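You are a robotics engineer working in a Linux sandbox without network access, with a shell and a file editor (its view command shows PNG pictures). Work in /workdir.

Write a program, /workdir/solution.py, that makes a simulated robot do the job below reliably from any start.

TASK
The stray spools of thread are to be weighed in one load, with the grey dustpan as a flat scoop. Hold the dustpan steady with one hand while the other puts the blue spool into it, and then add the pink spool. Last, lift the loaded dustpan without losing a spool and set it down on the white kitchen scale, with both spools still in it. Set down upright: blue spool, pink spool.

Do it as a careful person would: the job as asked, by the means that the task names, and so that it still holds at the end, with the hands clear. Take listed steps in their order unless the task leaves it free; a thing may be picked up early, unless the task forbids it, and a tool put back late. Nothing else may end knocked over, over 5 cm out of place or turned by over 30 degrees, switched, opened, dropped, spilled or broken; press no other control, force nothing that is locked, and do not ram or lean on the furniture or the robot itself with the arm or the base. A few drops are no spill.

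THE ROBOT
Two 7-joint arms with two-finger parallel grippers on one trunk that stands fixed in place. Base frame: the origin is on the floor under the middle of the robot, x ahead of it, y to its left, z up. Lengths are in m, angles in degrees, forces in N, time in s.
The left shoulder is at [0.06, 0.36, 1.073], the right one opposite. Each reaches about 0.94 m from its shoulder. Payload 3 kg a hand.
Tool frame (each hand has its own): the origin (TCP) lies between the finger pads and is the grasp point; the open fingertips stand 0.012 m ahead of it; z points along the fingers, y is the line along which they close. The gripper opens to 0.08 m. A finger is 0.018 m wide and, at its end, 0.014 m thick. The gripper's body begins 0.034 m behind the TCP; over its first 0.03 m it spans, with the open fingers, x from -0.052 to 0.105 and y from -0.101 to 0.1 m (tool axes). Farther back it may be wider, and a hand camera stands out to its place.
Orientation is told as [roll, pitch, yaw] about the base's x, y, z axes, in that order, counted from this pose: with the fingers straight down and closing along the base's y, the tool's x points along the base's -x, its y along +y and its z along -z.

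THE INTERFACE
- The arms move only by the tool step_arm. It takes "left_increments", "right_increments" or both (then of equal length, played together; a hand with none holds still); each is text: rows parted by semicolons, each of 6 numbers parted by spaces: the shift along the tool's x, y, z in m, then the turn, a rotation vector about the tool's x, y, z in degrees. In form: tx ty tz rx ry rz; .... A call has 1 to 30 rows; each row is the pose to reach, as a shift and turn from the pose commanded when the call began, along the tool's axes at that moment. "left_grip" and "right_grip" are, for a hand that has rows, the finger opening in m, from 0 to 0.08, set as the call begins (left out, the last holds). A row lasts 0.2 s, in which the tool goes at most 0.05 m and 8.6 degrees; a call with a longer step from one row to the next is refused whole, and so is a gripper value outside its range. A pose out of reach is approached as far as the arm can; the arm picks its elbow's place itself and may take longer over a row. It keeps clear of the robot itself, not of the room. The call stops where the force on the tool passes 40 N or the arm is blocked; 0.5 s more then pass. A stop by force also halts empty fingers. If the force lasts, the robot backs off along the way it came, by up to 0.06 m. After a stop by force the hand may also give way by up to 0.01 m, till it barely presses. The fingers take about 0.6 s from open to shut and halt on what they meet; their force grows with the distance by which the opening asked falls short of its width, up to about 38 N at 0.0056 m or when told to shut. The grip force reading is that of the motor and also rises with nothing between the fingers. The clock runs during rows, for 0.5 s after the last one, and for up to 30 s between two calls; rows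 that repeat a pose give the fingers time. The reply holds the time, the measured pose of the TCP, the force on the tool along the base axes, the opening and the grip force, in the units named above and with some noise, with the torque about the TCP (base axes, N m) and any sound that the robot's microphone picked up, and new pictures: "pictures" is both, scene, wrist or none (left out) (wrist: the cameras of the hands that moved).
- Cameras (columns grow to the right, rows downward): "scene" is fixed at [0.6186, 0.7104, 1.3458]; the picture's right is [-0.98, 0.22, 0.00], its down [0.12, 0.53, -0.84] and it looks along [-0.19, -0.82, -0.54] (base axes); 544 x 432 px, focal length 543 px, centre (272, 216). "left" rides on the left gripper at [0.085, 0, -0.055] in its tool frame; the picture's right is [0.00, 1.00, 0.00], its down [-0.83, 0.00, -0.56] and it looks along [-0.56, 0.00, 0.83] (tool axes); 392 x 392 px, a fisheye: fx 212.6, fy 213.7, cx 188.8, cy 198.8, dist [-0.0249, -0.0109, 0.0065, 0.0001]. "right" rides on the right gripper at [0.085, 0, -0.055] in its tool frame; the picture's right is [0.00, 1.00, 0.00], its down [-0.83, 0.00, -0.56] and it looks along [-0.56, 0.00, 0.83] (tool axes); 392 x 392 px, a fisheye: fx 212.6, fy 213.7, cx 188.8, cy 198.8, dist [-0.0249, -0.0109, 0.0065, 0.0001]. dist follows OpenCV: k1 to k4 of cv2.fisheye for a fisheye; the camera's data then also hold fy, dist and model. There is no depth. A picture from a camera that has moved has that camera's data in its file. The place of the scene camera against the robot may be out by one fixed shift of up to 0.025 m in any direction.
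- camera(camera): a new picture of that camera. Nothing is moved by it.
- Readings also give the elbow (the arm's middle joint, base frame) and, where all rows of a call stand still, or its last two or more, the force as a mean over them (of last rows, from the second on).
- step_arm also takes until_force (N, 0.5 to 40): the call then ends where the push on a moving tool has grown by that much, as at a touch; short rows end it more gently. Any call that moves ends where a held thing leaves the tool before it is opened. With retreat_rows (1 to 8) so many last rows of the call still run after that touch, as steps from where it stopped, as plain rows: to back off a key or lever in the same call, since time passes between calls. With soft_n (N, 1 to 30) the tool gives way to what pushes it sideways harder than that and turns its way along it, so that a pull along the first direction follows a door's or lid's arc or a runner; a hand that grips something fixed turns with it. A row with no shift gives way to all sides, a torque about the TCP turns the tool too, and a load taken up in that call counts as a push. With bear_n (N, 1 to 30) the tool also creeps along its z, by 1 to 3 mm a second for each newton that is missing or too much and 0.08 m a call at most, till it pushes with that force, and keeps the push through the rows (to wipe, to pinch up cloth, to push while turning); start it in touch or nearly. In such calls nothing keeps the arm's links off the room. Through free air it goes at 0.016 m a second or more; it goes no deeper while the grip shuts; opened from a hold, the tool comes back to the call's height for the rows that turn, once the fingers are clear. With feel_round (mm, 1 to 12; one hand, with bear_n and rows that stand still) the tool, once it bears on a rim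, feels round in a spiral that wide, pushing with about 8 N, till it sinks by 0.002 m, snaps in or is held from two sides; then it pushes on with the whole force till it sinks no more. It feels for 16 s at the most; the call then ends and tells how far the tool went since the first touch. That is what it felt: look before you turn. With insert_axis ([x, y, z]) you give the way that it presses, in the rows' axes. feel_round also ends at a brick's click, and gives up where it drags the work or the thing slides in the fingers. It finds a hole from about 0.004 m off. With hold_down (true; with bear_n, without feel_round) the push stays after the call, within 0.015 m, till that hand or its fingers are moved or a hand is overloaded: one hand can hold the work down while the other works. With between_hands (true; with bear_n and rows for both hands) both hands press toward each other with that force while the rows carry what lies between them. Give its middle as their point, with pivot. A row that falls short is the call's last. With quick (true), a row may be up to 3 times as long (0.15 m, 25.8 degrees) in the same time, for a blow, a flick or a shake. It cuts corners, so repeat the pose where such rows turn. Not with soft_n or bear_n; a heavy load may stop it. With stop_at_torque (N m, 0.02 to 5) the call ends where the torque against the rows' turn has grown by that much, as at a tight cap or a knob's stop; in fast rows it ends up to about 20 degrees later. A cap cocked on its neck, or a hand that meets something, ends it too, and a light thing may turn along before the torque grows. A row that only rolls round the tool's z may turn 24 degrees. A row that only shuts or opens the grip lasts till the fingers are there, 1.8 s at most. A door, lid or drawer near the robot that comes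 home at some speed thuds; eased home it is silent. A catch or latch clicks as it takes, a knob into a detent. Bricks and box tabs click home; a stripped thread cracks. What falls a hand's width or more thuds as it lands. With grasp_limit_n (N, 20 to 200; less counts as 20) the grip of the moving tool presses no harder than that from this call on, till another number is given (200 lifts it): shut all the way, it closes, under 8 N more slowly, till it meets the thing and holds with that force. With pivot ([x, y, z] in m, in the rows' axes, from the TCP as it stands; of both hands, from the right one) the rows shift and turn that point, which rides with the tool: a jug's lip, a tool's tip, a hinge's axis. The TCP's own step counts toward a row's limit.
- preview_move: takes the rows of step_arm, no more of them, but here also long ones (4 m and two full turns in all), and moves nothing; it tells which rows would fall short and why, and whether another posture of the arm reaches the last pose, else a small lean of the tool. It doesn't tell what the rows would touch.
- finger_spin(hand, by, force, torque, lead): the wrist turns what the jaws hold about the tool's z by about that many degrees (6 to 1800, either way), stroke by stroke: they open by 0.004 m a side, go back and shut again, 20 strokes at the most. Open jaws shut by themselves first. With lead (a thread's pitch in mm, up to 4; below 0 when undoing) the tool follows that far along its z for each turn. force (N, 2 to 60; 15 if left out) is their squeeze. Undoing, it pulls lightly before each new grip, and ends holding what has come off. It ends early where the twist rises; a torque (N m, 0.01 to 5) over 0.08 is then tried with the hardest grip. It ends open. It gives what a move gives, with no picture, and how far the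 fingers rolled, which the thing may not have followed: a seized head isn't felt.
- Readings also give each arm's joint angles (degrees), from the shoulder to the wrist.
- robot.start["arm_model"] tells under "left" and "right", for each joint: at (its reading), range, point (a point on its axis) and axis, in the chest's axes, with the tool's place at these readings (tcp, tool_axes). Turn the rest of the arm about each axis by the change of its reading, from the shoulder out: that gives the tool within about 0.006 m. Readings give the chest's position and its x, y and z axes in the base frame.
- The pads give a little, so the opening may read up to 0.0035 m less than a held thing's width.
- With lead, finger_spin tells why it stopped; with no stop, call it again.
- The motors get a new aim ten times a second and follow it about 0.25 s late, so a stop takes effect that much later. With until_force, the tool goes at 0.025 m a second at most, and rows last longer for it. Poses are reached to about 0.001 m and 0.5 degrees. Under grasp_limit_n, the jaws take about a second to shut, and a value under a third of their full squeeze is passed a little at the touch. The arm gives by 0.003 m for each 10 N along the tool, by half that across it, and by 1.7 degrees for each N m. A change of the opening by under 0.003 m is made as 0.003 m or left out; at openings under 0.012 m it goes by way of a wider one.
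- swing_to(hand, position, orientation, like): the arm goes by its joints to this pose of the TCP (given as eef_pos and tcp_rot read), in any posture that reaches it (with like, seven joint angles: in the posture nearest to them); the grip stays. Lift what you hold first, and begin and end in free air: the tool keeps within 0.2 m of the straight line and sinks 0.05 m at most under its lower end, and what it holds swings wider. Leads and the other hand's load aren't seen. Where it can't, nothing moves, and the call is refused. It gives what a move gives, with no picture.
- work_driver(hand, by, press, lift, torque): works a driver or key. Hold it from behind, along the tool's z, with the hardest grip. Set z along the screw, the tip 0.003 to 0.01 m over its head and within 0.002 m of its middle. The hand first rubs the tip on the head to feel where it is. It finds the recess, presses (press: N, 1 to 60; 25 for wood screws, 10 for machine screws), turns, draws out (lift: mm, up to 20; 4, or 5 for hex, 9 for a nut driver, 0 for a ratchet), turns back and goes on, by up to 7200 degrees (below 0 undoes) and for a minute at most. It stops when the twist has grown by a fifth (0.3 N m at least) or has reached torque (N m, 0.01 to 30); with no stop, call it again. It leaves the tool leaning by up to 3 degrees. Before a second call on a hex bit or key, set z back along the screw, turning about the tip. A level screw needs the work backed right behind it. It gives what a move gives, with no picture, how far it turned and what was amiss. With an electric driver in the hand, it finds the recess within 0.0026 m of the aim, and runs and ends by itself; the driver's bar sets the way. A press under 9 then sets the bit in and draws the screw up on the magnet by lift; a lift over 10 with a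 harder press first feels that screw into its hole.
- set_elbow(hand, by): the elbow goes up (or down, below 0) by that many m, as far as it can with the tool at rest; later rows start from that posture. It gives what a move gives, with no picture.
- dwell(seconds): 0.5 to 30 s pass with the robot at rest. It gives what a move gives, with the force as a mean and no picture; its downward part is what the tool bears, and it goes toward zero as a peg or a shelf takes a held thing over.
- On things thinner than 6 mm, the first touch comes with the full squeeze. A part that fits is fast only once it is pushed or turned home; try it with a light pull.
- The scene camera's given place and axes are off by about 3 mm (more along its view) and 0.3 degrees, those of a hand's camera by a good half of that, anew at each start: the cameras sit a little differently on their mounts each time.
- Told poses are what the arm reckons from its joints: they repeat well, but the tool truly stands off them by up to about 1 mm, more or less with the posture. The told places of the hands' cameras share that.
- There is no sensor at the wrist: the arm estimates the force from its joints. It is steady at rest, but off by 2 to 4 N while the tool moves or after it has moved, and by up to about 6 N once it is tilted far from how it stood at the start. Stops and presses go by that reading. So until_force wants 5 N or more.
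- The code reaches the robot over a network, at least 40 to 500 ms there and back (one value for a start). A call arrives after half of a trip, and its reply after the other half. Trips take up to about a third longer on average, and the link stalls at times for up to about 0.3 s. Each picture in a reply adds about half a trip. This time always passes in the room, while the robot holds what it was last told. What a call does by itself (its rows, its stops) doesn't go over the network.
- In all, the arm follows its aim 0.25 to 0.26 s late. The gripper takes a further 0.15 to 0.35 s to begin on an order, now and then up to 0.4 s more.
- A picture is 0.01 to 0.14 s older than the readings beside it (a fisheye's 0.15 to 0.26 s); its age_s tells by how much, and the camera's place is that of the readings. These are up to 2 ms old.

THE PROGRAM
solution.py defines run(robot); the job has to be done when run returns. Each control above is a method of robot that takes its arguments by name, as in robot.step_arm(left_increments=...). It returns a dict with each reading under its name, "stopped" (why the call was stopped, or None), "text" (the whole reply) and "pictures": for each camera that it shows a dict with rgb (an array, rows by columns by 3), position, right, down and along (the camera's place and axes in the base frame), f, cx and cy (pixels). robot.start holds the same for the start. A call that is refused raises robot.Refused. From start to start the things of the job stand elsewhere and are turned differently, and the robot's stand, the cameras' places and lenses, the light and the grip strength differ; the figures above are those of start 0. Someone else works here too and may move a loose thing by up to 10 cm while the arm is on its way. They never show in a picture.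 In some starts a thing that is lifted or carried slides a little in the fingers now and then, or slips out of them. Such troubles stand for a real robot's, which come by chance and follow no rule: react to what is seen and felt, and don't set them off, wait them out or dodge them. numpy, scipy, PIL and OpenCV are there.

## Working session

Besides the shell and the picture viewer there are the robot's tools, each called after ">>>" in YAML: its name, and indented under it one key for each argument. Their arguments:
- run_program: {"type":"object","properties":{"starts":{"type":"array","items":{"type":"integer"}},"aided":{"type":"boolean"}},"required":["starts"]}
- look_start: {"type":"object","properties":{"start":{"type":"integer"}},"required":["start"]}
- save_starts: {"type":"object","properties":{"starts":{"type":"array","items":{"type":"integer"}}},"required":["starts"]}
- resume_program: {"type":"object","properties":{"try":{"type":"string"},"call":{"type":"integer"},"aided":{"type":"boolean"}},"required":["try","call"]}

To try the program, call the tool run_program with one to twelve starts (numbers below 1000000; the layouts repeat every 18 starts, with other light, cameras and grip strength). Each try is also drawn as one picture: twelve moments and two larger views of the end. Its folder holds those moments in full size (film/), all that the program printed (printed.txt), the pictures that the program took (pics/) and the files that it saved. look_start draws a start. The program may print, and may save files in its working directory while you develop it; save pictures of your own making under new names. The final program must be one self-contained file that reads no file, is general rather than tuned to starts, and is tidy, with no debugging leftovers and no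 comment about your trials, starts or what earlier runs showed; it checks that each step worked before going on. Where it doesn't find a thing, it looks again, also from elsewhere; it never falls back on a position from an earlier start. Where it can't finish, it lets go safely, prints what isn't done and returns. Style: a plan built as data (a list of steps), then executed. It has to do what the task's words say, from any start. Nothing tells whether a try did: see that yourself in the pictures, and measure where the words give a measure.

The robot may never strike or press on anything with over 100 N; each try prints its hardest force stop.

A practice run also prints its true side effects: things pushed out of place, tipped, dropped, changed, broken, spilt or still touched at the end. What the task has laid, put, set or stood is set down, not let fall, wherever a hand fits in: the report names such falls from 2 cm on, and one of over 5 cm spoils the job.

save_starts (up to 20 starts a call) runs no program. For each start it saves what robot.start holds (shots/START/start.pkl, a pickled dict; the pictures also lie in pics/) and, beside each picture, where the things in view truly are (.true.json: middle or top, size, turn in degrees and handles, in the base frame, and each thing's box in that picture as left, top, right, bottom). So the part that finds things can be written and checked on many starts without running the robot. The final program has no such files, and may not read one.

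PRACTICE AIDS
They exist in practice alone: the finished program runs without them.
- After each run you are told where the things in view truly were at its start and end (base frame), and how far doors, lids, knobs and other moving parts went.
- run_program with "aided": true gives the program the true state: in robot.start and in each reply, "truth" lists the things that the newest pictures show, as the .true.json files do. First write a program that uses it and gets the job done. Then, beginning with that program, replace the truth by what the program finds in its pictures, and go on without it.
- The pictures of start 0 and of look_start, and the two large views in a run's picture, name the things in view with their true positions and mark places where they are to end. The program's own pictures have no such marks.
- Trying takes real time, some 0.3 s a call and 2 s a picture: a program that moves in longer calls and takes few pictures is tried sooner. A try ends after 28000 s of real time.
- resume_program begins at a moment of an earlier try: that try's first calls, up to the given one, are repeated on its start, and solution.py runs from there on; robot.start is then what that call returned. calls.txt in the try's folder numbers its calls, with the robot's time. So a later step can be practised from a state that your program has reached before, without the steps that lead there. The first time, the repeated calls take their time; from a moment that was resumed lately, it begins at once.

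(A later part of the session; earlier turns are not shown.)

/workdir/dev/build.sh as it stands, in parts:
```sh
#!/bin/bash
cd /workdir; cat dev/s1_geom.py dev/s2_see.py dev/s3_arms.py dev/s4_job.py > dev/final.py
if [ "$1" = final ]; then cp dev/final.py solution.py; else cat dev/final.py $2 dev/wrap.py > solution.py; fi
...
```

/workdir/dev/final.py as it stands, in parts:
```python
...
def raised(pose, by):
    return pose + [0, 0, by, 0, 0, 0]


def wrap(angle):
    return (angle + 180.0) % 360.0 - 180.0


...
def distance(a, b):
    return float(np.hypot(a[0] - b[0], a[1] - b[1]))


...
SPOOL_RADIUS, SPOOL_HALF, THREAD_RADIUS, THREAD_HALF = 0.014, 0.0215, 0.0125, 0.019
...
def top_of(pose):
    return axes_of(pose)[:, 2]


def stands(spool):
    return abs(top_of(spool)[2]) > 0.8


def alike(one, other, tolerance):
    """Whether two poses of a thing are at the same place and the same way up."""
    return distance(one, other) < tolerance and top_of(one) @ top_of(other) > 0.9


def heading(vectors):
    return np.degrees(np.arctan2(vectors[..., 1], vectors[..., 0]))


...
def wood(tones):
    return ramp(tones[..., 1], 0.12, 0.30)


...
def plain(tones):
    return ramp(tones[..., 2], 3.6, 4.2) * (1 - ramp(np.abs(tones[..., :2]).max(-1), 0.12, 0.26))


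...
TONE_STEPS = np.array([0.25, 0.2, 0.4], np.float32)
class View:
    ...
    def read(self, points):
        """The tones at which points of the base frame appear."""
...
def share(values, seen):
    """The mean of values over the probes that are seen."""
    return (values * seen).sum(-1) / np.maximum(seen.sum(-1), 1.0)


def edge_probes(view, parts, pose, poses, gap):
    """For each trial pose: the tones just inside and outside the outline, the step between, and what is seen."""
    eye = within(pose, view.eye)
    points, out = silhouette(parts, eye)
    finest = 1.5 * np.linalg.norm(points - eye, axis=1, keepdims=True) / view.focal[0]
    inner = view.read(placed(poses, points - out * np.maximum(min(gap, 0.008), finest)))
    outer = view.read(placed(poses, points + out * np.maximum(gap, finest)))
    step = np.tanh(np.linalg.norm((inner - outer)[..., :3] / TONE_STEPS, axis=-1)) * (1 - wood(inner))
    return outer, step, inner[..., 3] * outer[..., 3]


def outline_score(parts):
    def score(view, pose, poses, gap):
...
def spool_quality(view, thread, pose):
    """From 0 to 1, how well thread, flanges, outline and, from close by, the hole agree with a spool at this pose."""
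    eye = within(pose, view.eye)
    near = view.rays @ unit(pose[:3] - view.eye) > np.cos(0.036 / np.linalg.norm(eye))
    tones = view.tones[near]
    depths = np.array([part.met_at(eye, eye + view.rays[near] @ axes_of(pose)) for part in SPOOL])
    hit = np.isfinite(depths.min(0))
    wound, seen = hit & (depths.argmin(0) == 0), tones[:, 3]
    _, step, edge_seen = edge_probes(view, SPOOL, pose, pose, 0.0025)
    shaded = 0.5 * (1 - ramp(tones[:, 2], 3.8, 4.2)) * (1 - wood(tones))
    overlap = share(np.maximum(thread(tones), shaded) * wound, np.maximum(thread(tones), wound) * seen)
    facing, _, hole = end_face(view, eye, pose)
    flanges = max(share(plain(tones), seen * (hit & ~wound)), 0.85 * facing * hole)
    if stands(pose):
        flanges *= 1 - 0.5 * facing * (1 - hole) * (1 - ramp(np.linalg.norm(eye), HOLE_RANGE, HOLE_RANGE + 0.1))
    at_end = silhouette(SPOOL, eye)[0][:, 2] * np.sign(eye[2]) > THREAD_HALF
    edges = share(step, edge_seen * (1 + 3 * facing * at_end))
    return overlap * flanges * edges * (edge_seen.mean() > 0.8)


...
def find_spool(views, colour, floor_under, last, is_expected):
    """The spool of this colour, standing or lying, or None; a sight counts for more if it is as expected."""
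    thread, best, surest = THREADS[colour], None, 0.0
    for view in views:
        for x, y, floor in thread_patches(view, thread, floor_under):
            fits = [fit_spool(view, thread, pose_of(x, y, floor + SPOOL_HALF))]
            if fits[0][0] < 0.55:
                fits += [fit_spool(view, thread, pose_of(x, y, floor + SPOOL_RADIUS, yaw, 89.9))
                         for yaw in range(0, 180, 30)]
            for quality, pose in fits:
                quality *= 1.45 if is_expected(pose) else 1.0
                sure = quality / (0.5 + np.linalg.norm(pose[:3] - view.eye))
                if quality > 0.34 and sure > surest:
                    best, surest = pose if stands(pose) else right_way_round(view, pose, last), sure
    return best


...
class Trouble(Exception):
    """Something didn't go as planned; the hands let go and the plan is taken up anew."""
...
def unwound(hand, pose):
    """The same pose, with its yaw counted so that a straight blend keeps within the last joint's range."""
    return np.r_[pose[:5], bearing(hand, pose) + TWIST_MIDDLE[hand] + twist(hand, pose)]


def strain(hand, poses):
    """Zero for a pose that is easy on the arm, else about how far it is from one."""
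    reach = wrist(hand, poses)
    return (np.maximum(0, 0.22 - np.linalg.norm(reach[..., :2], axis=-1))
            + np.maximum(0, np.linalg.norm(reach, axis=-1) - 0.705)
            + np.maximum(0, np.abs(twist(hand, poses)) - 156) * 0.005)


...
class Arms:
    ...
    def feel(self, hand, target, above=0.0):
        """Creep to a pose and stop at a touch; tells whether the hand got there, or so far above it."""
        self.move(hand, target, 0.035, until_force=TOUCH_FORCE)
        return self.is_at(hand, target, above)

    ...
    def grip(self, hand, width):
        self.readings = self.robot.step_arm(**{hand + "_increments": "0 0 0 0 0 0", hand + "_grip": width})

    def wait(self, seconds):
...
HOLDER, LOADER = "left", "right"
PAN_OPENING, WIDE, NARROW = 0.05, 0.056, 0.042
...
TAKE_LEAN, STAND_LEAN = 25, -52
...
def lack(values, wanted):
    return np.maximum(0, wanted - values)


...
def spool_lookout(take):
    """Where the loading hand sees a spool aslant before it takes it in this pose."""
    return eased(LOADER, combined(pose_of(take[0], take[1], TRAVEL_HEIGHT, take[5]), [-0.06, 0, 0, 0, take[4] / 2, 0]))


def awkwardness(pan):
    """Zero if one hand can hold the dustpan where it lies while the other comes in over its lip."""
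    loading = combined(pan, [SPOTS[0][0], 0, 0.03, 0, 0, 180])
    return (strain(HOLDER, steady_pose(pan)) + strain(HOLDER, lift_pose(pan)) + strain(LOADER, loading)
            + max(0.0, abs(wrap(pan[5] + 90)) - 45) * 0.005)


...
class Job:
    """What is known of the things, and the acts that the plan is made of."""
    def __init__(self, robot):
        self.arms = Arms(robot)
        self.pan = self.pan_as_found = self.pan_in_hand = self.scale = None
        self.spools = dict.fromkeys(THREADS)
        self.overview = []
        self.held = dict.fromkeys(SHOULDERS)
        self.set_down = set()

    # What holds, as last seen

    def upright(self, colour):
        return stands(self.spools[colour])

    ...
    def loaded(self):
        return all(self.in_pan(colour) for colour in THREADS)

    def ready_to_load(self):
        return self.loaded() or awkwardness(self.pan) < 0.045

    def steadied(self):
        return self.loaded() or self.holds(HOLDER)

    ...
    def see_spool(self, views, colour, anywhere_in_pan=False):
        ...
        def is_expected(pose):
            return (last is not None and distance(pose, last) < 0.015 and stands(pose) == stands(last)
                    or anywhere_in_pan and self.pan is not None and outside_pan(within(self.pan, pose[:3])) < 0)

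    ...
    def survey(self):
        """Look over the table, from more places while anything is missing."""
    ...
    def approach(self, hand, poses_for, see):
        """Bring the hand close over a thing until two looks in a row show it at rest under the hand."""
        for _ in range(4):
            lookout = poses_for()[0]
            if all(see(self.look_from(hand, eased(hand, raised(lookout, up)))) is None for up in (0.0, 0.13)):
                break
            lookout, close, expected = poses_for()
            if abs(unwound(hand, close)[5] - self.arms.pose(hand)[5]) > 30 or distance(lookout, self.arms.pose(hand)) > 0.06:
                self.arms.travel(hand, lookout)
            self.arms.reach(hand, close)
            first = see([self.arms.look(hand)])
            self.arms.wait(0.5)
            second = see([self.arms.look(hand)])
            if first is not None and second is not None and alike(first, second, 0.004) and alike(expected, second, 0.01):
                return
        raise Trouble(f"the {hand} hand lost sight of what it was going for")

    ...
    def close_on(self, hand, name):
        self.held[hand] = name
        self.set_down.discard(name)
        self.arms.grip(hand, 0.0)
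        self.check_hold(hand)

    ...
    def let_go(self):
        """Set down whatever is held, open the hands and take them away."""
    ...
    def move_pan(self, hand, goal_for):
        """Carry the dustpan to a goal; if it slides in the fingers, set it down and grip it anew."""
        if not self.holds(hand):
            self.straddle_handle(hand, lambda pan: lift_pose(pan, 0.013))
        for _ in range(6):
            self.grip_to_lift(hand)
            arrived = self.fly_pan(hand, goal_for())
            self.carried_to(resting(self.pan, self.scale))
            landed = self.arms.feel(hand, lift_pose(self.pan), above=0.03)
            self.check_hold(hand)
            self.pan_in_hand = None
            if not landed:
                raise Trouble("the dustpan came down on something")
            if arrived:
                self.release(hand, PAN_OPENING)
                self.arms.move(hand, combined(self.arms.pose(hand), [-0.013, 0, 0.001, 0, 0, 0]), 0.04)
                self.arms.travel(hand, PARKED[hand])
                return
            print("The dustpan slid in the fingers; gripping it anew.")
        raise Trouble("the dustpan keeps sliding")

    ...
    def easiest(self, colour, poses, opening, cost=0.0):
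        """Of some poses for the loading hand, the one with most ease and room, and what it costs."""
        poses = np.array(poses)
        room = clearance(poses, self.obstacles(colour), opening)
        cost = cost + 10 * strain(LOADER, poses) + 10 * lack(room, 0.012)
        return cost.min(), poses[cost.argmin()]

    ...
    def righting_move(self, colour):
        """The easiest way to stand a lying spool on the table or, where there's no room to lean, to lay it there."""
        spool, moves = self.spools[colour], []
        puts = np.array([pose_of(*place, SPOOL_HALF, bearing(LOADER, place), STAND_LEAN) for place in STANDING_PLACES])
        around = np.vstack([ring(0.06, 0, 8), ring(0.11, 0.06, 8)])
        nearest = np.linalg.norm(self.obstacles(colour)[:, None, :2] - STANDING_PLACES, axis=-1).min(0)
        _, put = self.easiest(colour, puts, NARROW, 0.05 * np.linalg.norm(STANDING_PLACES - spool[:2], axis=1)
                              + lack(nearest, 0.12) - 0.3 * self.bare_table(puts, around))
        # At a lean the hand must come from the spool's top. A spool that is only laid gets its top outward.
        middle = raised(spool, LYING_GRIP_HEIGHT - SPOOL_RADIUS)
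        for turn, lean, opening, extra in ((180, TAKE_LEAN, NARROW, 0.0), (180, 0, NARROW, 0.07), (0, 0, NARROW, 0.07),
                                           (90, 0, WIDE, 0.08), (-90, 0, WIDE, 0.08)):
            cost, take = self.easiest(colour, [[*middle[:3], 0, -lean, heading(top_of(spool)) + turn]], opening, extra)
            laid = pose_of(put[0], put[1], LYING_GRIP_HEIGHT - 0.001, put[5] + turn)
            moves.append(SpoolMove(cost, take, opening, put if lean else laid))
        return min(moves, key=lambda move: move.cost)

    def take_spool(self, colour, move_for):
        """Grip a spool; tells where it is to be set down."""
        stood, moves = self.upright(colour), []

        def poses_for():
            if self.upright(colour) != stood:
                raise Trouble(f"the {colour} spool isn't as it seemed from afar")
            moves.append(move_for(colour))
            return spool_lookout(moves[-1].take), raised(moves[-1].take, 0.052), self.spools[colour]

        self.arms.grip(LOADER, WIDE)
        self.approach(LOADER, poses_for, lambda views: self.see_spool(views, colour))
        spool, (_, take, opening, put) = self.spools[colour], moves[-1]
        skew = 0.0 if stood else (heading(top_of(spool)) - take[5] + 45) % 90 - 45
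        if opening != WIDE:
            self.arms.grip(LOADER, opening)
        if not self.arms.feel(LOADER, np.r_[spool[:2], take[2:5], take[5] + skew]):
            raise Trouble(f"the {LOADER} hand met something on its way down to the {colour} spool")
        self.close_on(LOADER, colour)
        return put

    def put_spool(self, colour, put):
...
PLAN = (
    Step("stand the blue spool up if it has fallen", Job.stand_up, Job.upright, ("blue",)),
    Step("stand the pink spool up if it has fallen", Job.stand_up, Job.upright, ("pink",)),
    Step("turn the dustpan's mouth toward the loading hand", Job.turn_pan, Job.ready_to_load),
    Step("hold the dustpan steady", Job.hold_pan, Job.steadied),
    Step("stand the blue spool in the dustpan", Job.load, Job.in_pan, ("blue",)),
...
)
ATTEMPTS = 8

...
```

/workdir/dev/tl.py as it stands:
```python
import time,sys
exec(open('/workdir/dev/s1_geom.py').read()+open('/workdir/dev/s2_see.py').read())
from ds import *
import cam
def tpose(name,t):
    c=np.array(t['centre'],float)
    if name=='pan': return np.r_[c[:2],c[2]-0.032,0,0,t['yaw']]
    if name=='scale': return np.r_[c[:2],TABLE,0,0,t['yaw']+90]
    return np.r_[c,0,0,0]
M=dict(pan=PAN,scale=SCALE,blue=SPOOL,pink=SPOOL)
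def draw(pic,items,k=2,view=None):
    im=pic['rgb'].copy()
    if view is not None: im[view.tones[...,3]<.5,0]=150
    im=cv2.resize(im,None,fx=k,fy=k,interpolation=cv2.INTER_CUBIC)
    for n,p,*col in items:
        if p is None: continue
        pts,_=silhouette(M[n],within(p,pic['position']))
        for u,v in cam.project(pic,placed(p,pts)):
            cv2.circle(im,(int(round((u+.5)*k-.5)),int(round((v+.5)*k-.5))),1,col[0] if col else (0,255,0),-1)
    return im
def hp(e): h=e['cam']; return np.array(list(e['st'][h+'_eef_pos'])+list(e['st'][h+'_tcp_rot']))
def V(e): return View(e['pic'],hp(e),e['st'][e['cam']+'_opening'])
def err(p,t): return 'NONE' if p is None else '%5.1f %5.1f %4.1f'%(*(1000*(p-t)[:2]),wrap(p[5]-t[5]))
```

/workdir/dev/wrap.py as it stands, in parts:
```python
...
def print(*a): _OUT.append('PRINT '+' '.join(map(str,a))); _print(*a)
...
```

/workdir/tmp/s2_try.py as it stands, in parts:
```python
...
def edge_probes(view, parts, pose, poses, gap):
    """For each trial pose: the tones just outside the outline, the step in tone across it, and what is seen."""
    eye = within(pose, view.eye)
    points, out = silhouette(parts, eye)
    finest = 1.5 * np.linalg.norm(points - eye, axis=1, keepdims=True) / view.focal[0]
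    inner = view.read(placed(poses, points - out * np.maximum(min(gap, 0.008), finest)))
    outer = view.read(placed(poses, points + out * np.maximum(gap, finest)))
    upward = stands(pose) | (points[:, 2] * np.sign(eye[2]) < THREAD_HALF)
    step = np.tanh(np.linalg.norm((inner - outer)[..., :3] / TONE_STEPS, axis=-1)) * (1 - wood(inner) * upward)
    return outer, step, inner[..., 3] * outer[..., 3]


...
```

```bash
cd /workdir; python - <<'EOF'
def sub(path, *pairs):
    s=open(path).read()
    for a,b in pairs:
        assert s.count(a)==1,(path,a,s.count(a))
        s=s.replace(a,b)
    open(path,'w').write(s)
sub('dev/s2_see.py',
('''the tones just inside and outside the outline, the step between, and what is seen."""''','''the tones just outside the outline, the step in tone across it, and what is seen."""'''),
('''    step = np.tanh(np.linalg.norm((inner - outer)[..., :3] / TONE_STEPS, axis=-1)) * (1 - wood(inner))
    return outer, step, inner[..., 3] * outer[..., 3]
''','''    step = np.tanh(np.linalg.norm((inner - outer)[..., :3] / TONE_STEPS, axis=-1))
    # Wood inside the outline speaks against an edge, but the end of a lying spool takes on the table's tint.
    untinted = stands(pose) | (points[:, 2] * np.sign(eye[2]) < THREAD_HALF)
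    return outer, step * (1 - wood(inner) * untinted), inner[..., 3] * outer[..., 3]
'''),
('''    flanges = max(share(plain(tones), seen * (hit & ~wound)), 0.85 * facing * hole)
''','''    pale = plain(tones) if stands(pose) else np.maximum(plain(tones), 0.7 * facing * wood(tones))
    flanges = max(share(pale, seen * (hit & ~wound)), 0.85 * facing * hole)
'''),
('''            for quality, pose in fits:
                quality *= 1.45 if is_expected(pose) else 1.0
''','''            for quality, pose in (fits[0], max(fits, key=lambda rated: rated[0])):
                quality *= 1.45 if is_expected(pose) else 1.0
'''))
sub('dev/s3_arms.py',
('''        self.readings = self.robot.step_arm(**{hand + "_increments": "0 0 0 0 0 0", hand + "_grip": width})
''','''        self.readings = self.robot.step_arm(**{hand + "_increments": "0 0 0 0 0 0", hand + "_grip": min(width, 0.08)})
'''))
sub('dev/s4_job.py',
('''        self.set_down = set()
''','''        self.set_down = set()
        self.blocked = []
'''),
('''        return self.loaded() or awkwardness(self.pan) < 0.045
''','''        return self.steadied() or awkwardness(self.pan) < 0.045
'''),
('''            if abs(unwound(hand, close)[5] - self.arms.pose(hand)[5]) > 30 or distance(lookout, self.arms.pose(hand)) > 0.06:
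''','''            here = self.arms.pose(hand)
            if abs(unwound(hand, close)[5] - here[5]) > 30 or distance(lookout, here) > 0.06:
'''),
('''            if first is not None and second is not None and alike(first, second, 0.004) and alike(expected, second, 0.01):
                return
''','''            seen_twice = first is not None and second is not None
            if seen_twice and alike(first, second, 0.004) and alike(expected, second, 0.01):
                return
'''),
('''        cost = cost + 10 * strain(LOADER, poses) + 10 * lack(room, 0.012)
''','''        cost = cost + 10 * strain(LOADER, poses) + 10 * lack(room, 0.012) + 40 * lack(room, 0.003)
        for pose in self.blocked:
            cost += 0.2 * np.all(np.abs(wrap(poses - pose)) < (0.015, 0.015, 0.015, 5, 5, 25), axis=1)
'''),
('''        for turn, lean, opening, extra in ((180, TAKE_LEAN, NARROW, 0.0), (180, 0, NARROW, 0.07), (0, 0, NARROW, 0.07),
                                           (90, 0, WIDE, 0.08), (-90, 0, WIDE, 0.08)):
            cost, take = self.easiest(colour, [[*middle[:3], 0, -lean, heading(top_of(spool)) + turn]], opening, extra)
''','''        for turn, lean in [(180, TAKE_LEAN)] + [(turn, 0) for turn in range(0, 360, 30)]:
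            across, along = abs(np.cos(np.radians(turn))), abs(np.sin(np.radians(turn)))
            opening = 2 * (SPOOL_RADIUS * across + SPOOL_HALF * along) + 0.014
            extra = 0.0 if lean else 0.07 + 0.01 * along + 0.1 * along * across
            cost, take = self.easiest(colour, [[*middle[:3], 0, -lean, heading(top_of(spool)) + turn]], opening, extra)
'''),
('''        stood, moves = self.upright(colour), []

        def poses_for():
            if self.upright(colour) != stood:
                raise Trouble(f"the {colour} spool isn't as it seemed from afar")
            moves.append(move_for(colour))
            return spool_lookout(moves[-1].take), raised(moves[-1].take, 0.052), self.spools[colour]

        self.arms.grip(LOADER, WIDE)
        self.approach(LOADER, poses_for, lambda views: self.see_spool(views, colour))
        spool, (_, take, opening, put) = self.spools[colour], moves[-1]
        skew = 0.0 if stood else (heading(top_of(spool)) - take[5] + 45) % 90 - 45
        if opening != WIDE:
            self.arms.grip(LOADER, opening)
        if not self.arms.feel(LOADER, np.r_[spool[:2], take[2:5], take[5] + skew]):
            raise Trouble(f"the {LOADER} hand met something on its way down to the {colour} spool")
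        self.close_on(LOADER, colour)
        return put
''','''        stood, expected, move = self.upright(colour), None, None

        def poses_for():
            nonlocal expected, move
            if self.upright(colour) != stood:
                raise Trouble(f"the {colour} spool isn't as it seemed from afar")
            expected, move = self.spools[colour], move_for(colour)
            return spool_lookout(move.take), raised(move.take, 0.052), expected

        self.arms.grip(LOADER, WIDE)
        self.approach(LOADER, poses_for, lambda views: self.see_spool(views, colour))
        spool = self.spools[colour]
        skew = 0.0 if stood else heading(top_of(spool)) - heading(top_of(expected))
        if abs(move.opening - WIDE) > 0.003:
            self.arms.grip(LOADER, move.opening)
        if not self.arms.feel(LOADER, np.r_[spool[:2], move.take[2:5], move.take[5] + skew]):
            self.blocked.append(move.take)
            raise Trouble(f"the {LOADER} hand met something on its way down to the {colour} spool")
        self.close_on(LOADER, colour)
        return move.put
'''),
('''        if not landed:
            raise Trouble(f"the {colour} spool came down on something")
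''','''        if not landed:
            self.blocked.append(put)
            raise Trouble(f"the {colour} spool came down on something")
'''))
s=open('dev/s4_job.py').read()
i=s.index('ATTEMPTS = 8')
s=s[:i]+'''ATTEMPTS = 12


def undone(job, steps):
    return [step for step in steps if not step.is_done(job, *step.args)]


def run(robot):
    job, to_do = Job(robot), PLAN
    for _ in range(ATTEMPTS):
        try:
            job.survey()
            for count, step in enumerate(PLAN, 1):
                to_do = undone(job, PLAN)
                if step in to_do:
                    step.act(job, *step.args)
                for failed in undone(job, PLAN[:count]):
                    raise Trouble("still to be done: " + failed.name)
            print("Done: the dustpan is on the scale with both spools upright in it.")
            return
        except (Trouble, robot.Refused) as trouble:
            print(f"Trouble: {trouble}.")
            job.let_go()
    print("Not done: " + "; ".join(step.name for step in to_do) + ".")
'''
open('dev/s4_job.py','w').write(s)
EOF
(echo; echo "KIND='pan'"; cat dev/drop2.py) > tmp/hook.py; dev/build.sh dev tmp/hook.py; awk 'length>120' dev/final.py; python -m pyflakes dev/final.py 2>/dev/null | head
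```

```text
1275 solution.py
        """With the fingers about the handle: slide them up to the back wall, shut them and note how the dustpan sits."""
```

>>> run_program:
  starts: [1,4,8,11,12,14,16,17]
  aided: true

```text
start 1: the program ran to its end; ended at 246 s after 140 calls; force stops 0; side effects: none; picture: runs/022_start1/film.png
truly, at the start (base frame, m): dustpan middle [0.383, 0.324, 0.772], turned -89.0 degrees; thread spool middle [0.45, -0.178, 0.761], turned -48.0 degrees; dustpan top [0.384, 0.286, 0.745], turned -89.0 degrees; thread spool middle [0.34, -0.008, 0.761], turned -179.0 degrees; kitchen scale pan top [0.713, -0.17, 0.758], turned -90.0 degrees; kitchen scale tare button middle [0.613, -0.235, 0.759], slid to -0.0 (shut 0.0, open 0.002); kitchen scale middle [0.695, -0.17, 0.749], turned -90.0 degrees; lint roller middle [0.672, 0.523, 0.763], turned -69.0 degrees; lot card middle [0.885, -0.13, 0.741], turned -93.0 degrees; sticky roll middle [0.752, 0.553, 0.763], turned to -0.0 degrees (shut 0.0, open 360.0); ink pad middle [0.975, -0.285, 0.748], turned -90.0 degrees; flat poly bag middle [0.773, 0.13, 0.742], its own corners [[0.586, 0.254, 0.744], [0.595, -0.005, 0.747], [0.968, 0.007, 0.74], [0.959, 0.267, 0.741]], 100% lying open
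truly, at the end (base frame, m): dustpan middle [0.689, -0.167, 0.79], turned -5.0 degrees; thread spool middle [0.757, -0.133, 0.783], turned 65.0 degrees; dustpan top [0.727, -0.17, 0.763], turned -5.0 degrees; thread spool middle [0.749, -0.211, 0.783], turned -170.0 degrees; kitchen scale pan top [0.713, -0.17, 0.758], turned -90.0 degrees; kitchen scale tare button middle [0.613, -0.235, 0.759], slid to -0.0 (shut 0.0, open 0.002); kitchen scale middle [0.695, -0.17, 0.749], turned -90.0 degrees; lint roller middle [0.672, 0.523, 0.763], turned -69.0 degrees; lot card middle [0.885, -0.13, 0.741], turned -93.0 degrees; flat poly bag middle [0.773, 0.13, 0.742], its own corners [[0.586, 0.254, 0.744], [0.595, -0.005, 0.747], [0.968, 0.007, 0.74], [0.959, 0.267, 0.74]], 100% lying open; ink pad middle [0.975, -0.285, 0.748], turned -90.0 degrees; sticky roll middle [0.752, 0.553, 0.763], turned to -0.0 degrees (shut 0.0, open 360.0)
truly, parts that move: kitchen scale tare button slides from 0 (shut) to 2 (open) mm: -0 at the start, -0 to -0 on the way, -0 at the end; sticky roll turns from 0 (shut) to 360 (open) degrees: -0 at the start, -0 to -0 on the way, -0 at the end
practice pan drop at [0.5, 0.13, 0.78, 0.3, -0.1, -55.98]
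Trouble: the left hand is empty but should hold the dustpan.
Done: the dustpan is on the scale with both spools upright in it.

start 4: the program ran to its end; ended at 235 s after 150 calls; force stops 0; side effects: none; picture: runs/022_start4/film.png
truly, at the start (base frame, m): dustpan middle [0.43, 0.308, 0.772], turned -90.0 degrees; thread spool middle [0.405, 0.046, 0.761], turned -172.0 degrees; dustpan top [0.43, 0.27, 0.745], turned -90.0 degrees; thread spool middle [0.459, -0.191, 0.761], turned -168.0 degrees; kitchen scale pan top [0.713, -0.17, 0.758], turned -90.0 degrees; kitchen scale tare button middle [0.613, -0.235, 0.759], slid to -0.0 (shut 0.0, open 0.002); kitchen scale middle [0.695, -0.17, 0.749], turned -90.0 degrees; lot card middle [0.885, -0.13, 0.741], turned -93.0 degrees; flat poly bag middle [0.773, 0.13, 0.742], its own corners [[0.586, 0.254, 0.744], [0.595, -0.005, 0.747], [0.968, 0.007, 0.74], [0.959, 0.267, 0.741]], 100% lying open; lint roller middle [0.672, 0.523, 0.763], turned -69.0 degrees; ink pad middle [0.975, -0.285, 0.748], turned -90.0 degrees
truly, at the end (base frame, m): dustpan middle [0.689, -0.171, 0.79], turned -5.0 degrees; thread spool middle [0.76, -0.135, 0.783], turned -71.0 degrees; dustpan top [0.726, -0.174, 0.763], turned -5.0 degrees; thread spool middle [0.751, -0.214, 0.783], turned -31.0 degrees; kitchen scale pan top [0.713, -0.17, 0.758], turned -90.0 degrees; kitchen scale tare button middle [0.613, -0.235, 0.759], slid to -0.0 (shut 0.0, open 0.002); kitchen scale middle [0.695, -0.17, 0.749], turned -90.0 degrees; lint roller middle [0.672, 0.523, 0.763], turned -69.0 degrees; lot card middle [0.885, -0.13, 0.741], turned -93.0 degrees; flat poly bag middle [0.773, 0.131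, 0.742], its own corners [[0.586, 0.254, 0.744], [0.595, -0.005, 0.747], [0.968, 0.007, 0.74], [0.959, 0.267, 0.74]], 100% lying open; ink pad middle [0.975, -0.285, 0.748], turned -90.0 degrees; sticky roll middle [0.752, 0.553, 0.763], turned to -0.0 degrees (shut 0.0, open 360.0)
truly, parts that move: kitchen scale tare button slides from 0 (shut) to 2 (open) mm: -0 at the start, -0 to -0 on the way, -0 at the end; sticky roll turns from 0 (shut) to 360 (open) degrees: -0 at the start, -0 to -0 on the way, -0 at the end
practice pan drop at [0.53, 0.13, 0.78, -0.2, 0.2, -58.81]
Trouble: the left hand is empty but should hold the dustpan.
The dustpan slid in the fingers; gripping it anew.
Done: the dustpan is on the scale with both spools upright in it.

start 8: the program ran to its end; ended at 308 s after 194 calls; force stops 0; side effects: none; picture: runs/022_start8/film.png
truly, at the start (base frame, m): dustpan middle [0.389, 0.117, 0.772], turned 97.0 degrees; thread spool middle [0.319, -0.109, 0.761], turned -158.0 degrees; dustpan top [0.385, 0.154, 0.745], turned 97.0 degrees; thread spool middle [0.312, -0.188, 0.761], turned 16.0 degrees; kitchen scale pan top [0.663, -0.27, 0.758], turned -90.0 degrees; kitchen scale tare button middle [0.563, -0.335, 0.759], slid to -0.0 (shut 0.0, open 0.002); kitchen scale middle [0.645, -0.27, 0.749], turned -90.0 degrees; flat poly bag middle [0.722, 0.03, 0.742], its own corners [[0.536, 0.154, 0.744], [0.545, -0.105, 0.747], [0.918, -0.093, 0.74], [0.909, 0.167, 0.741]], 100% lying open; lint roller middle [0.622, 0.423, 0.763], turned -69.0 degrees; lot card middle [0.835, -0.23, 0.741], turned -93.0 degrees; sticky roll middle [0.702, 0.453, 0.763], turned to -0.0 degrees (shut 0.0, open 360.0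); ink pad middle [0.925, -0.385, 0.748], turned -90.0 degrees
truly, at the end (base frame, m): dustpan middle [0.637, -0.245, 0.79], turned -5.0 degrees; thread spool middle [0.694, -0.203, 0.783], turned 176.0 degrees; dustpan top [0.675, -0.248, 0.763], turned -5.0 degrees; thread spool middle [0.691, -0.282, 0.783], turned 26.0 degrees; kitchen scale pan top [0.663, -0.27, 0.758], turned -90.0 degrees; kitchen scale tare button middle [0.563, -0.335, 0.759], slid to -0.0 (shut 0.0, open 0.002); kitchen scale middle [0.645, -0.27, 0.749], turned -90.0 degrees; lint roller middle [0.622, 0.423, 0.763], turned -69.0 degrees; lot card middle [0.835, -0.23, 0.741], turned -93.0 degrees; sticky roll middle [0.702, 0.453, 0.763], turned to -0.0 degrees (shut 0.0, open 360.0); flat poly bag middle [0.723, 0.031, 0.742], its own corners [[0.536, 0.154, 0.743], [0.546, -0.105, 0.747], [0.919, -0.092, 0.74], [0.909, 0.168, 0.74]], 100% lying open; ink pad middle [0.925, -0.385, 0.748], turned -90.0 degrees
truly, parts that move: kitchen scale tare button slides from 0 (shut) to 2 (open) mm: -0 at the start, -0 to -0 on the way, -0 at the end; sticky roll turns from 0 (shut) to 360 (open) degrees: -0 at the start, -0 to -0 on the way, -0 at the end
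practice pan drop at [0.52, -0.06, 0.78, -0.2, -0.1, -29.41]
Trouble: the left hand is empty but should hold the dustpan.
Done: the dustpan is on the scale with both spools upright in it.

start 11: the program ran to its end; ended at 1744 s after 384 calls; force stops 0; side effects: thread blue tipped; dustpan was let fall 3 cm into its place; picture: runs/022_start11/film.png
truly, at the start (base frame, m): dustpan middle [0.385, 0.229, 0.772], turned -89.0 degrees; thread spool middle [0.496, -0.118, 0.761], turned -112.0 degrees; dustpan top [0.386, 0.191, 0.745], turned -89.0 degrees; thread spool middle [0.547, -0.011, 0.761], turned 90.0 degrees; kitchen scale pan top [0.713, -0.22, 0.758], turned -90.0 degrees; kitchen scale tare button middle [0.613, -0.285, 0.759], slid to -0.0 (shut 0.0, open 0.002); kitchen scale middle [0.695, -0.22, 0.749], turned -90.0 degrees; lint roller middle [0.671, 0.473, 0.763], turned -69.0 degrees; sticky roll middle [0.751, 0.503, 0.763], turned to -0.0 degrees (shut 0.0, open 360.0); lot card middle [0.885, -0.18, 0.741], turned -93.0 degrees; flat poly bag middle [0.772, 0.081, 0.742], its own corners [[0.586, 0.204, 0.744], [0.595, -0.055, 0.747], [0.968, -0.043, 0.74], [0.959, 0.217, 0.741]], 100% lying open
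truly, at the end (base frame, m): dustpan middle [0.581, -0.012, 0.782], turned -40.0 degrees; thread spool middle [0.676, 0.043, 0.763], turned -129.0 degrees; dustpan top [0.61, -0.038, 0.757], turned -40.0 degrees; thread spool middle [0.605, -0.082, 0.781], turned 169.0 degrees; kitchen scale pan top [0.713, -0.22, 0.758], turned -90.0 degrees; kitchen scale tare button middle [0.613, -0.285, 0.759], slid to -0.0 (shut 0.0, open 0.002); lint roller middle [0.671, 0.473, 0.763], turned -69.0 degrees; sticky roll middle [0.751, 0.503, 0.763], turned to -0.0 degrees (shut 0.0, open 360.0); kitchen scale middle [0.695, -0.22, 0.749], turned -90.0 degrees
truly, parts that move: kitchen scale tare button slides from 0 (shut) to 2 (open) mm: -0 at the start, -0 to -0 on the way, -0 at the end; sticky roll turns from 0 (shut) to 360 (open) degrees: -0 at the start, -0 to -0 on the way, -0 at the end
practice pan drop at [0.57, -0.01, 0.78, 0.2, 0.1, -38.69]
Trouble: the left hand is empty but should hold the dustpan.
Trouble: not found: dustpan.
Trouble: not found: dustpan.
Trouble: not found: dustpan.
Trouble: not found: dustpan.
Trouble: not found: dustpan.
Trouble: not found: dustpan.
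Trouble: not found: dustpan.
Trouble: not found: dustpan.
Trouble: not found: dustpan.
Trouble: not found: dustpan.
Trouble: not found: dustpan.
Not done: set the loaded dustpan on the scale.

start 12: the program ran to its end; ended at 247 s after 126 calls; force stops 0; side effects: none; picture: runs/022_start12/film.png
truly, at the start (base frame, m): dustpan middle [0.358, 0.371, 0.772], turned -88.0 degrees; thread spool middle [0.325, -0.26, 0.761], turned 24.0 degrees; dustpan top [0.359, 0.333, 0.745], turned -88.0 degrees; thread spool middle [0.381, 0.099, 0.761], turned -3.0 degrees; kitchen scale pan top [0.663, -0.17, 0.758], turned -90.0 degrees; kitchen scale tare button middle [0.563, -0.235, 0.759], slid to -0.0 (shut 0.0, open 0.002); lint roller middle [0.621, 0.523, 0.763], turned -69.0 degrees; kitchen scale middle [0.645, -0.17, 0.749], turned -90.0 degrees; sticky roll middle [0.701, 0.553, 0.763], turned to -0.0 degrees (shut 0.0, open 360.0)
truly, at the end (base frame, m): dustpan middle [0.641, -0.168, 0.79], turned -5.0 degrees; thread spool middle [0.704, -0.132, 0.783], turned -21.0 degrees; dustpan top [0.678, -0.171, 0.763], turned -5.0 degrees; thread spool middle [0.699, -0.213, 0.783], turned 93.0 degrees; kitchen scale pan top [0.663, -0.17, 0.758], turned -90.0 degrees; kitchen scale tare button middle [0.563, -0.235, 0.759], slid to -0.0 (shut 0.0, open 0.002); kitchen scale middle [0.645, -0.17, 0.749], turned -90.0 degrees; lint roller middle [0.621, 0.523, 0.763], turned -69.0 degrees; lot card middle [0.835, -0.13, 0.741], turned -93.0 degrees; sticky roll middle [0.701, 0.553, 0.763], turned to -0.0 degrees (shut 0.0, open 360.0); flat poly bag middle [0.722, 0.131, 0.742], its own corners [[0.536, 0.254, 0.744],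 [0.545, -0.005, 0.747], [0.918, 0.007, 0.74], [0.909, 0.267, 0.74]], 100% lying open; ink pad middle [0.925, -0.285, 0.748], turned -90.0 degrees
truly, parts that move: kitchen scale tare button slides from 0 (shut) to 2 (open) mm: -0 at the start, -0 to -0 on the way, -0 at the end; sticky roll turns from 0 (shut) to 360 (open) degrees: -0 at the start, -0 to -0 on the way, -0 at the end
practice pan drop at [0.59, -0.08, 0.78, -0.2, -0.1, -19.01]
The dustpan slid in the fingers; gripping it anew.
Done: the dustpan is on the scale with both spools upright in it.

start 14: the program ran to its end; ended at 1039 s after 408 calls; force stops 0; side effects: thread blue tipped; thread pink tipped; thread pink was dropped, not set down; thread spool was let fall 4 cm into its place; thread spool was let fall 13 cm into its place; picture: runs/022_start14/film.png
truly, at the start (base frame, m): dustpan middle [0.43, 0.258, 0.772], turned -90.0 degrees; thread spool middle [0.548, 0.011, 0.761], turned 77.0 degrees; dustpan top [0.43, 0.22, 0.745], turned -90.0 degrees; thread spool middle [0.393, -0.245, 0.761], turned -23.0 degrees; kitchen scale pan top [0.713, -0.22, 0.758], turned -90.0 degrees; kitchen scale tare button middle [0.613, -0.285, 0.759], slid to -0.0 (shut 0.0, open 0.002); kitchen scale middle [0.695, -0.22, 0.749], turned -90.0 degrees; lint roller middle [0.672, 0.473, 0.763], turned -69.0 degrees; flat poly bag middle [0.772, 0.08, 0.742], its own corners [[0.586, 0.204, 0.744], [0.595, -0.055, 0.747], [0.968, -0.043, 0.74], [0.959, 0.217, 0.741]], 100% lying open; sticky roll middle [0.752, 0.503, 0.763], turned to -0.0 degrees (shut 0.0, open 360.0); lot card middle [0.885, -0.18, 0.741], turned -93.0 degrees
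truly, at the end (base frame, m): dustpan middle [0.305, -0.209, 0.772], turned -68.0 degrees; thread spool middle [0.386, -0.163, 0.757], turned 110.0 degrees; dustpan top [0.319, -0.244, 0.745], turned -68.0 degrees; thread spool middle [0.325, -0.177, 0.757], turned -60.0 degrees; kitchen scale pan top [0.713, -0.22, 0.758], turned -90.0 degrees; kitchen scale tare button middle [0.613, -0.285, 0.759], slid to -0.0 (shut 0.0, open 0.002); lint roller middle [0.672, 0.473, 0.763], turned -69.0 degrees; sticky roll middle [0.752, 0.503, 0.763], turned to -0.0 degrees (shut 0.0, open 360.0); kitchen scale middle [0.695, -0.22, 0.749], turned -90.0 degrees
truly, parts that move: kitchen scale tare button slides from 0 (shut) to 2 (open) mm: -0 at the start, -0 to -0 on the way, -0 at the end; sticky roll turns from 0 (shut) to 360 (open) degrees: -0 at the start, -0 to -0 on the way, -0 at the end
Trouble: the left hand met something on its way down to the handle.
practice pan drop at [0.58, 0.01, 0.78, 0.2, 0.1, -36.89]
Trouble: the left hand is empty but should hold the dustpan.
Trouble: not found: dustpan.
Trouble: not found: dustpan.
Trouble: not found: dustpan.
Trouble: not found: dustpan.
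Trouble: the dustpan doesn't sit in the hand as it should.
Trouble: the blue spool came down on something.
Trouble: the right hand met something on its way down to the blue spool.
Trouble: the blue spool isn't as it seemed from afar.
Trouble: the right hand lost sight of what it was going for.
Trouble: the right hand met something on its way down to the blue spool.
Not done: stand the blue spool up if it has fallen; stand the pink spool up if it has fallen; hold the dustpan steady; stand the blue spool in the dustpan; stand the pink spool in the dustpan; set the loaded dustpan on the scale.

start 16: the program ran to its end; ended at 212 s after 133 calls; force stops 0; side effects: none; picture: runs/022_start16/film.png
truly, at the start (base frame, m): dustpan middle [0.48, 0.258, 0.772], turned -90.0 degrees; thread spool middle [0.555, -0.244, 0.761], turned 133.0 degrees; dustpan top [0.48, 0.22, 0.745], turned -90.0 degrees; thread spool middle [0.401, -0.24, 0.761], turned 55.0 degrees; kitchen scale pan top [0.763, -0.22, 0.758], turned -90.0 degrees; kitchen scale tare button middle [0.663, -0.285, 0.759], slid to -0.0 (shut 0.0, open 0.002); lint roller middle [0.721, 0.473, 0.763], turned -69.0 degrees; kitchen scale middle [0.745, -0.22, 0.749], turned -90.0 degrees; flat poly bag middle [0.822, 0.081, 0.742], its own corners [[0.636, 0.204, 0.744], [0.645, -0.055, 0.747], [1.018, -0.043, 0.74], [1.009, 0.217, 0.741]], 100% lying open; sticky roll middle [0.801, 0.503, 0.763], turned to -0.0 degrees (shut 0.0, open 360.0)
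truly, at the end (base frame, m): dustpan middle [0.736, -0.158, 0.79], turned -40.0 degrees; thread spool middle [0.812, -0.161, 0.783], turned -146.0 degrees; dustpan top [0.765, -0.182, 0.763], turned -40.0 degrees; thread spool middle [0.751, -0.222, 0.783], turned 41.0 degrees; kitchen scale pan top [0.763, -0.22, 0.758], turned -90.0 degrees; kitchen scale tare button middle [0.663, -0.285, 0.759], slid to -0.0 (shut 0.0, open 0.002); kitchen scale middle [0.745, -0.22, 0.749], turned -90.0 degrees; lot card middle [0.935, -0.18, 0.741], turned -93.0 degrees; lint roller middle [0.721, 0.473, 0.763], turned -69.0 degrees; flat poly bag middle [0.823, 0.08, 0.742], its own corners [[0.636, 0.203, 0.744], [0.646, -0.056, 0.747], [1.019, -0.043, 0.74], [1.009, 0.217, 0.74]], 100% lying open; ink pad middle [1.025, -0.335, 0.748], turned -90.0 degrees
truly, parts that move: kitchen scale tare button slides from 0 (shut) to 2 (open) mm: -0 at the start, -0 to -0 on the way, -0 at the end; sticky roll turns from 0 (shut) to 360 (open) degrees: -0 at the start, -0 to -0 on the way, -0 at the end
practice pan drop at [0.63, 0.03, 0.78, 0.1, -0.1, -65.19]
Trouble: the left hand is empty but should hold the dustpan.
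Done: the dustpan is on the scale with both spools upright in it.

start 17: the program ran to its end; ended at 204 s after 138 calls; force stops 0; side effects: none; picture: runs/022_start17/film.png
truly, at the start (base frame, m): dustpan middle [0.43, 0.308, 0.772], turned -90.0 degrees; thread spool middle [0.434, -0.003, 0.761], turned -144.0 degrees; dustpan top [0.43, 0.27, 0.745], turned -90.0 degrees; thread spool middle [0.473, -0.206, 0.761], turned -26.0 degrees; kitchen scale pan top [0.713, -0.17, 0.758], turned -90.0 degrees; kitchen scale tare button middle [0.613, -0.235, 0.759], slid to -0.0 (shut 0.0, open 0.002); kitchen scale middle [0.695, -0.17, 0.749], turned -90.0 degrees; lint roller middle [0.672, 0.523, 0.763], turned -69.0 degrees; flat poly bag middle [0.773, 0.13, 0.742], its own corners [[0.586, 0.254, 0.744], [0.595, -0.005, 0.747], [0.968, 0.007, 0.74], [0.959, 0.267, 0.741]], 100% lying open; lot card middle [0.885, -0.13, 0.741], turned -93.0 degrees; sticky roll middle [0.752, 0.553, 0.763], turned to -0.0 degrees (shut 0.0, open 360.0); ink pad middle [0.975, -0.285, 0.748], turned -90.0 degrees
truly, at the end (base frame, m): dustpan middle [0.688, -0.169, 0.79], turned -5.0 degrees; thread spool middle [0.756, -0.133, 0.783], turned -49.0 degrees; dustpan top [0.726, -0.172, 0.763], turned -5.0 degrees; thread spool middle [0.752, -0.214, 0.783], turned 100.0 degrees; kitchen scale pan top [0.713, -0.17, 0.758], turned -90.0 degrees; kitchen scale tare button middle [0.613, -0.235, 0.759], slid to -0.0 (shut 0.0, open 0.002); kitchen scale middle [0.695, -0.17, 0.749], turned -90.0 degrees; lint roller middle [0.672, 0.523, 0.763], turned -69.0 degrees; lot card middle [0.885, -0.13, 0.741], turned -93.0 degrees; flat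 poly bag middle [0.773, 0.13, 0.742], its own corners [[0.586, 0.254, 0.744], [0.595, -0.005, 0.747], [0.968, 0.007, 0.74], [0.959, 0.267, 0.74]], 100% lying open; ink pad middle [0.975, -0.285, 0.748], turned -90.0 degrees; sticky roll middle [0.752, 0.553, 0.763], turned to -0.0 degrees (shut 0.0, open 360.0)
truly, parts that move: kitchen scale tare button slides from 0 (shut) to 2 (open) mm: -0 at the start, -0 to -0 on the way, -0 at the end; sticky roll turns from 0 (shut) to 360 (open) degrees: -0 at the start, -0 to -0 on the way, -0 at the end
practice pan drop at [0.52, 0.13, 0.78, 0.1, -0.2, -59.89]
Trouble: the left hand is empty but should hold the dustpan.
Done: the dustpan is on the scale with both spools upright in it.
```

```bash
cd /workdir
grep -n -E "SEE|PRINT|LOOK" runs/022_start11/trace.txt | sed -n '/practice pan/,$p' | head -30 | cut -c1-170; cat dev/t10.py
```

```text
134:PRINT practice pan drop at [0.57, -0.01, 0.78, 0.2, 0.1, -38.69]
137:PRINT Trouble: the left hand is empty but should hold the dustpan.
144:100 LOOK#33 left survey/look_from/look
146:102 LOOK#34 right survey/look_from/look
147:   SEE pan None q  
148:   SEE scale [0.696, -0.221, 0.74, 0.0, 0.0, 0.617] q [0.81 1.98] err 0.9 -1.2 yaw 0.6 tilt 0
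149:   SEE blue [0.643, 0.024, 0.801, 0.0, -89.9, 113.052] q 0.51 LYING err -32.5 -18.9 tilt 93
150:   SEE pink [0.582, -0.089, 0.808, 0.0, 0.0, 0.0] q 0.38  err -23.1 -7.3 tilt 5
152:104 LOOK#35 right survey/look_from/look
153:   SEE pan None q  
154:   SEE scale [0.696, -0.221, 0.74, 0.0, 0.0, 0.482] q [0.79 2.71] err 0.9 -1.0 yaw 0.5 tilt 0
155:   SEE blue [0.643, 0.024, 0.801, 0.0, -89.9, 113.052] q 0.51 LYING err -32.5 -18.9 tilt 93
156:   SEE pink [0.582, -0.089, 0.808, 0.0, 0.0, 0.0] q 0.38  err -23.1 -7.3 tilt 5
158:106 LOOK#36 right survey/look_from/look
159:   SEE pan None q  
160:   SEE scale [0.696, -0.221, 0.74, 0.0, 0.0, 0.345] q [0.77 3.15] err 1.1 -0.9 yaw 0.3 tilt 0
161:   SEE blue [0.643, 0.024, 0.801, 0.0, -89.9, 113.052] q 0.51 LYING err -32.5 -18.9 tilt 93
162:   SEE pink [0.582, -0.089, 0.808, 0.0, 0.0, 0.0] q 0.38  err -23.1 -7.3 tilt 5
164:108 LOOK#37 right survey/look_from/look
165:   SEE pan None q  
166:   SEE scale [0.696, -0.22, 0.74, 0.0, 0.0, 0.082] q [0.79 3.73] err 0.6 -0.2 yaw 0.1 tilt 0
167:   SEE blue [0.692, 0.01, 0.801, 0.0, -89.9, -58.373] q 0.42 LYING err 16.1 -33.4 tilt 93
168:   SEE pink [0.582, -0.089, 0.808, 0.0, 0.0, 0.0] q 0.38  err -23.1 -7.3 tilt 5
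170:110 LOOK#38 left survey/look_from/look
171:   SEE pan None q  
172:   SEE scale [0.696, -0.22, 0.74, 0.0, 0.0, 0.217] q [0.8  3.84] err 0.8 -0.4 yaw 0.2 tilt 0
173:   SEE blue [0.692, 0.01, 0.801, 0.0, -89.9, -58.373] q 0.42 LYING err 16.1 -33.4 tilt 93
174:   SEE pink [0.582, -0.089, 0.808, 0.0, 0.0, 0.0] q 0.38  err -23.1 -7.3 tilt 5
176:112 LOOK#39 right survey/look_from/look
177:   SEE pan None q  
import sys; sys.path.insert(0,'dev')
from tl import *
ims=[];lab=[]
for a in sys.argv[1:]:
    r,i=a.split(':'); e=pickle.load(open(glob.glob('runs/'+r+'/log.pkl')[0],'rb'))[int(i)]
    ims.append(e['pic']['rgb']); lab.append(a)
sheet(ims,min(4,len(ims)),'tmp/a.png',lab)
```

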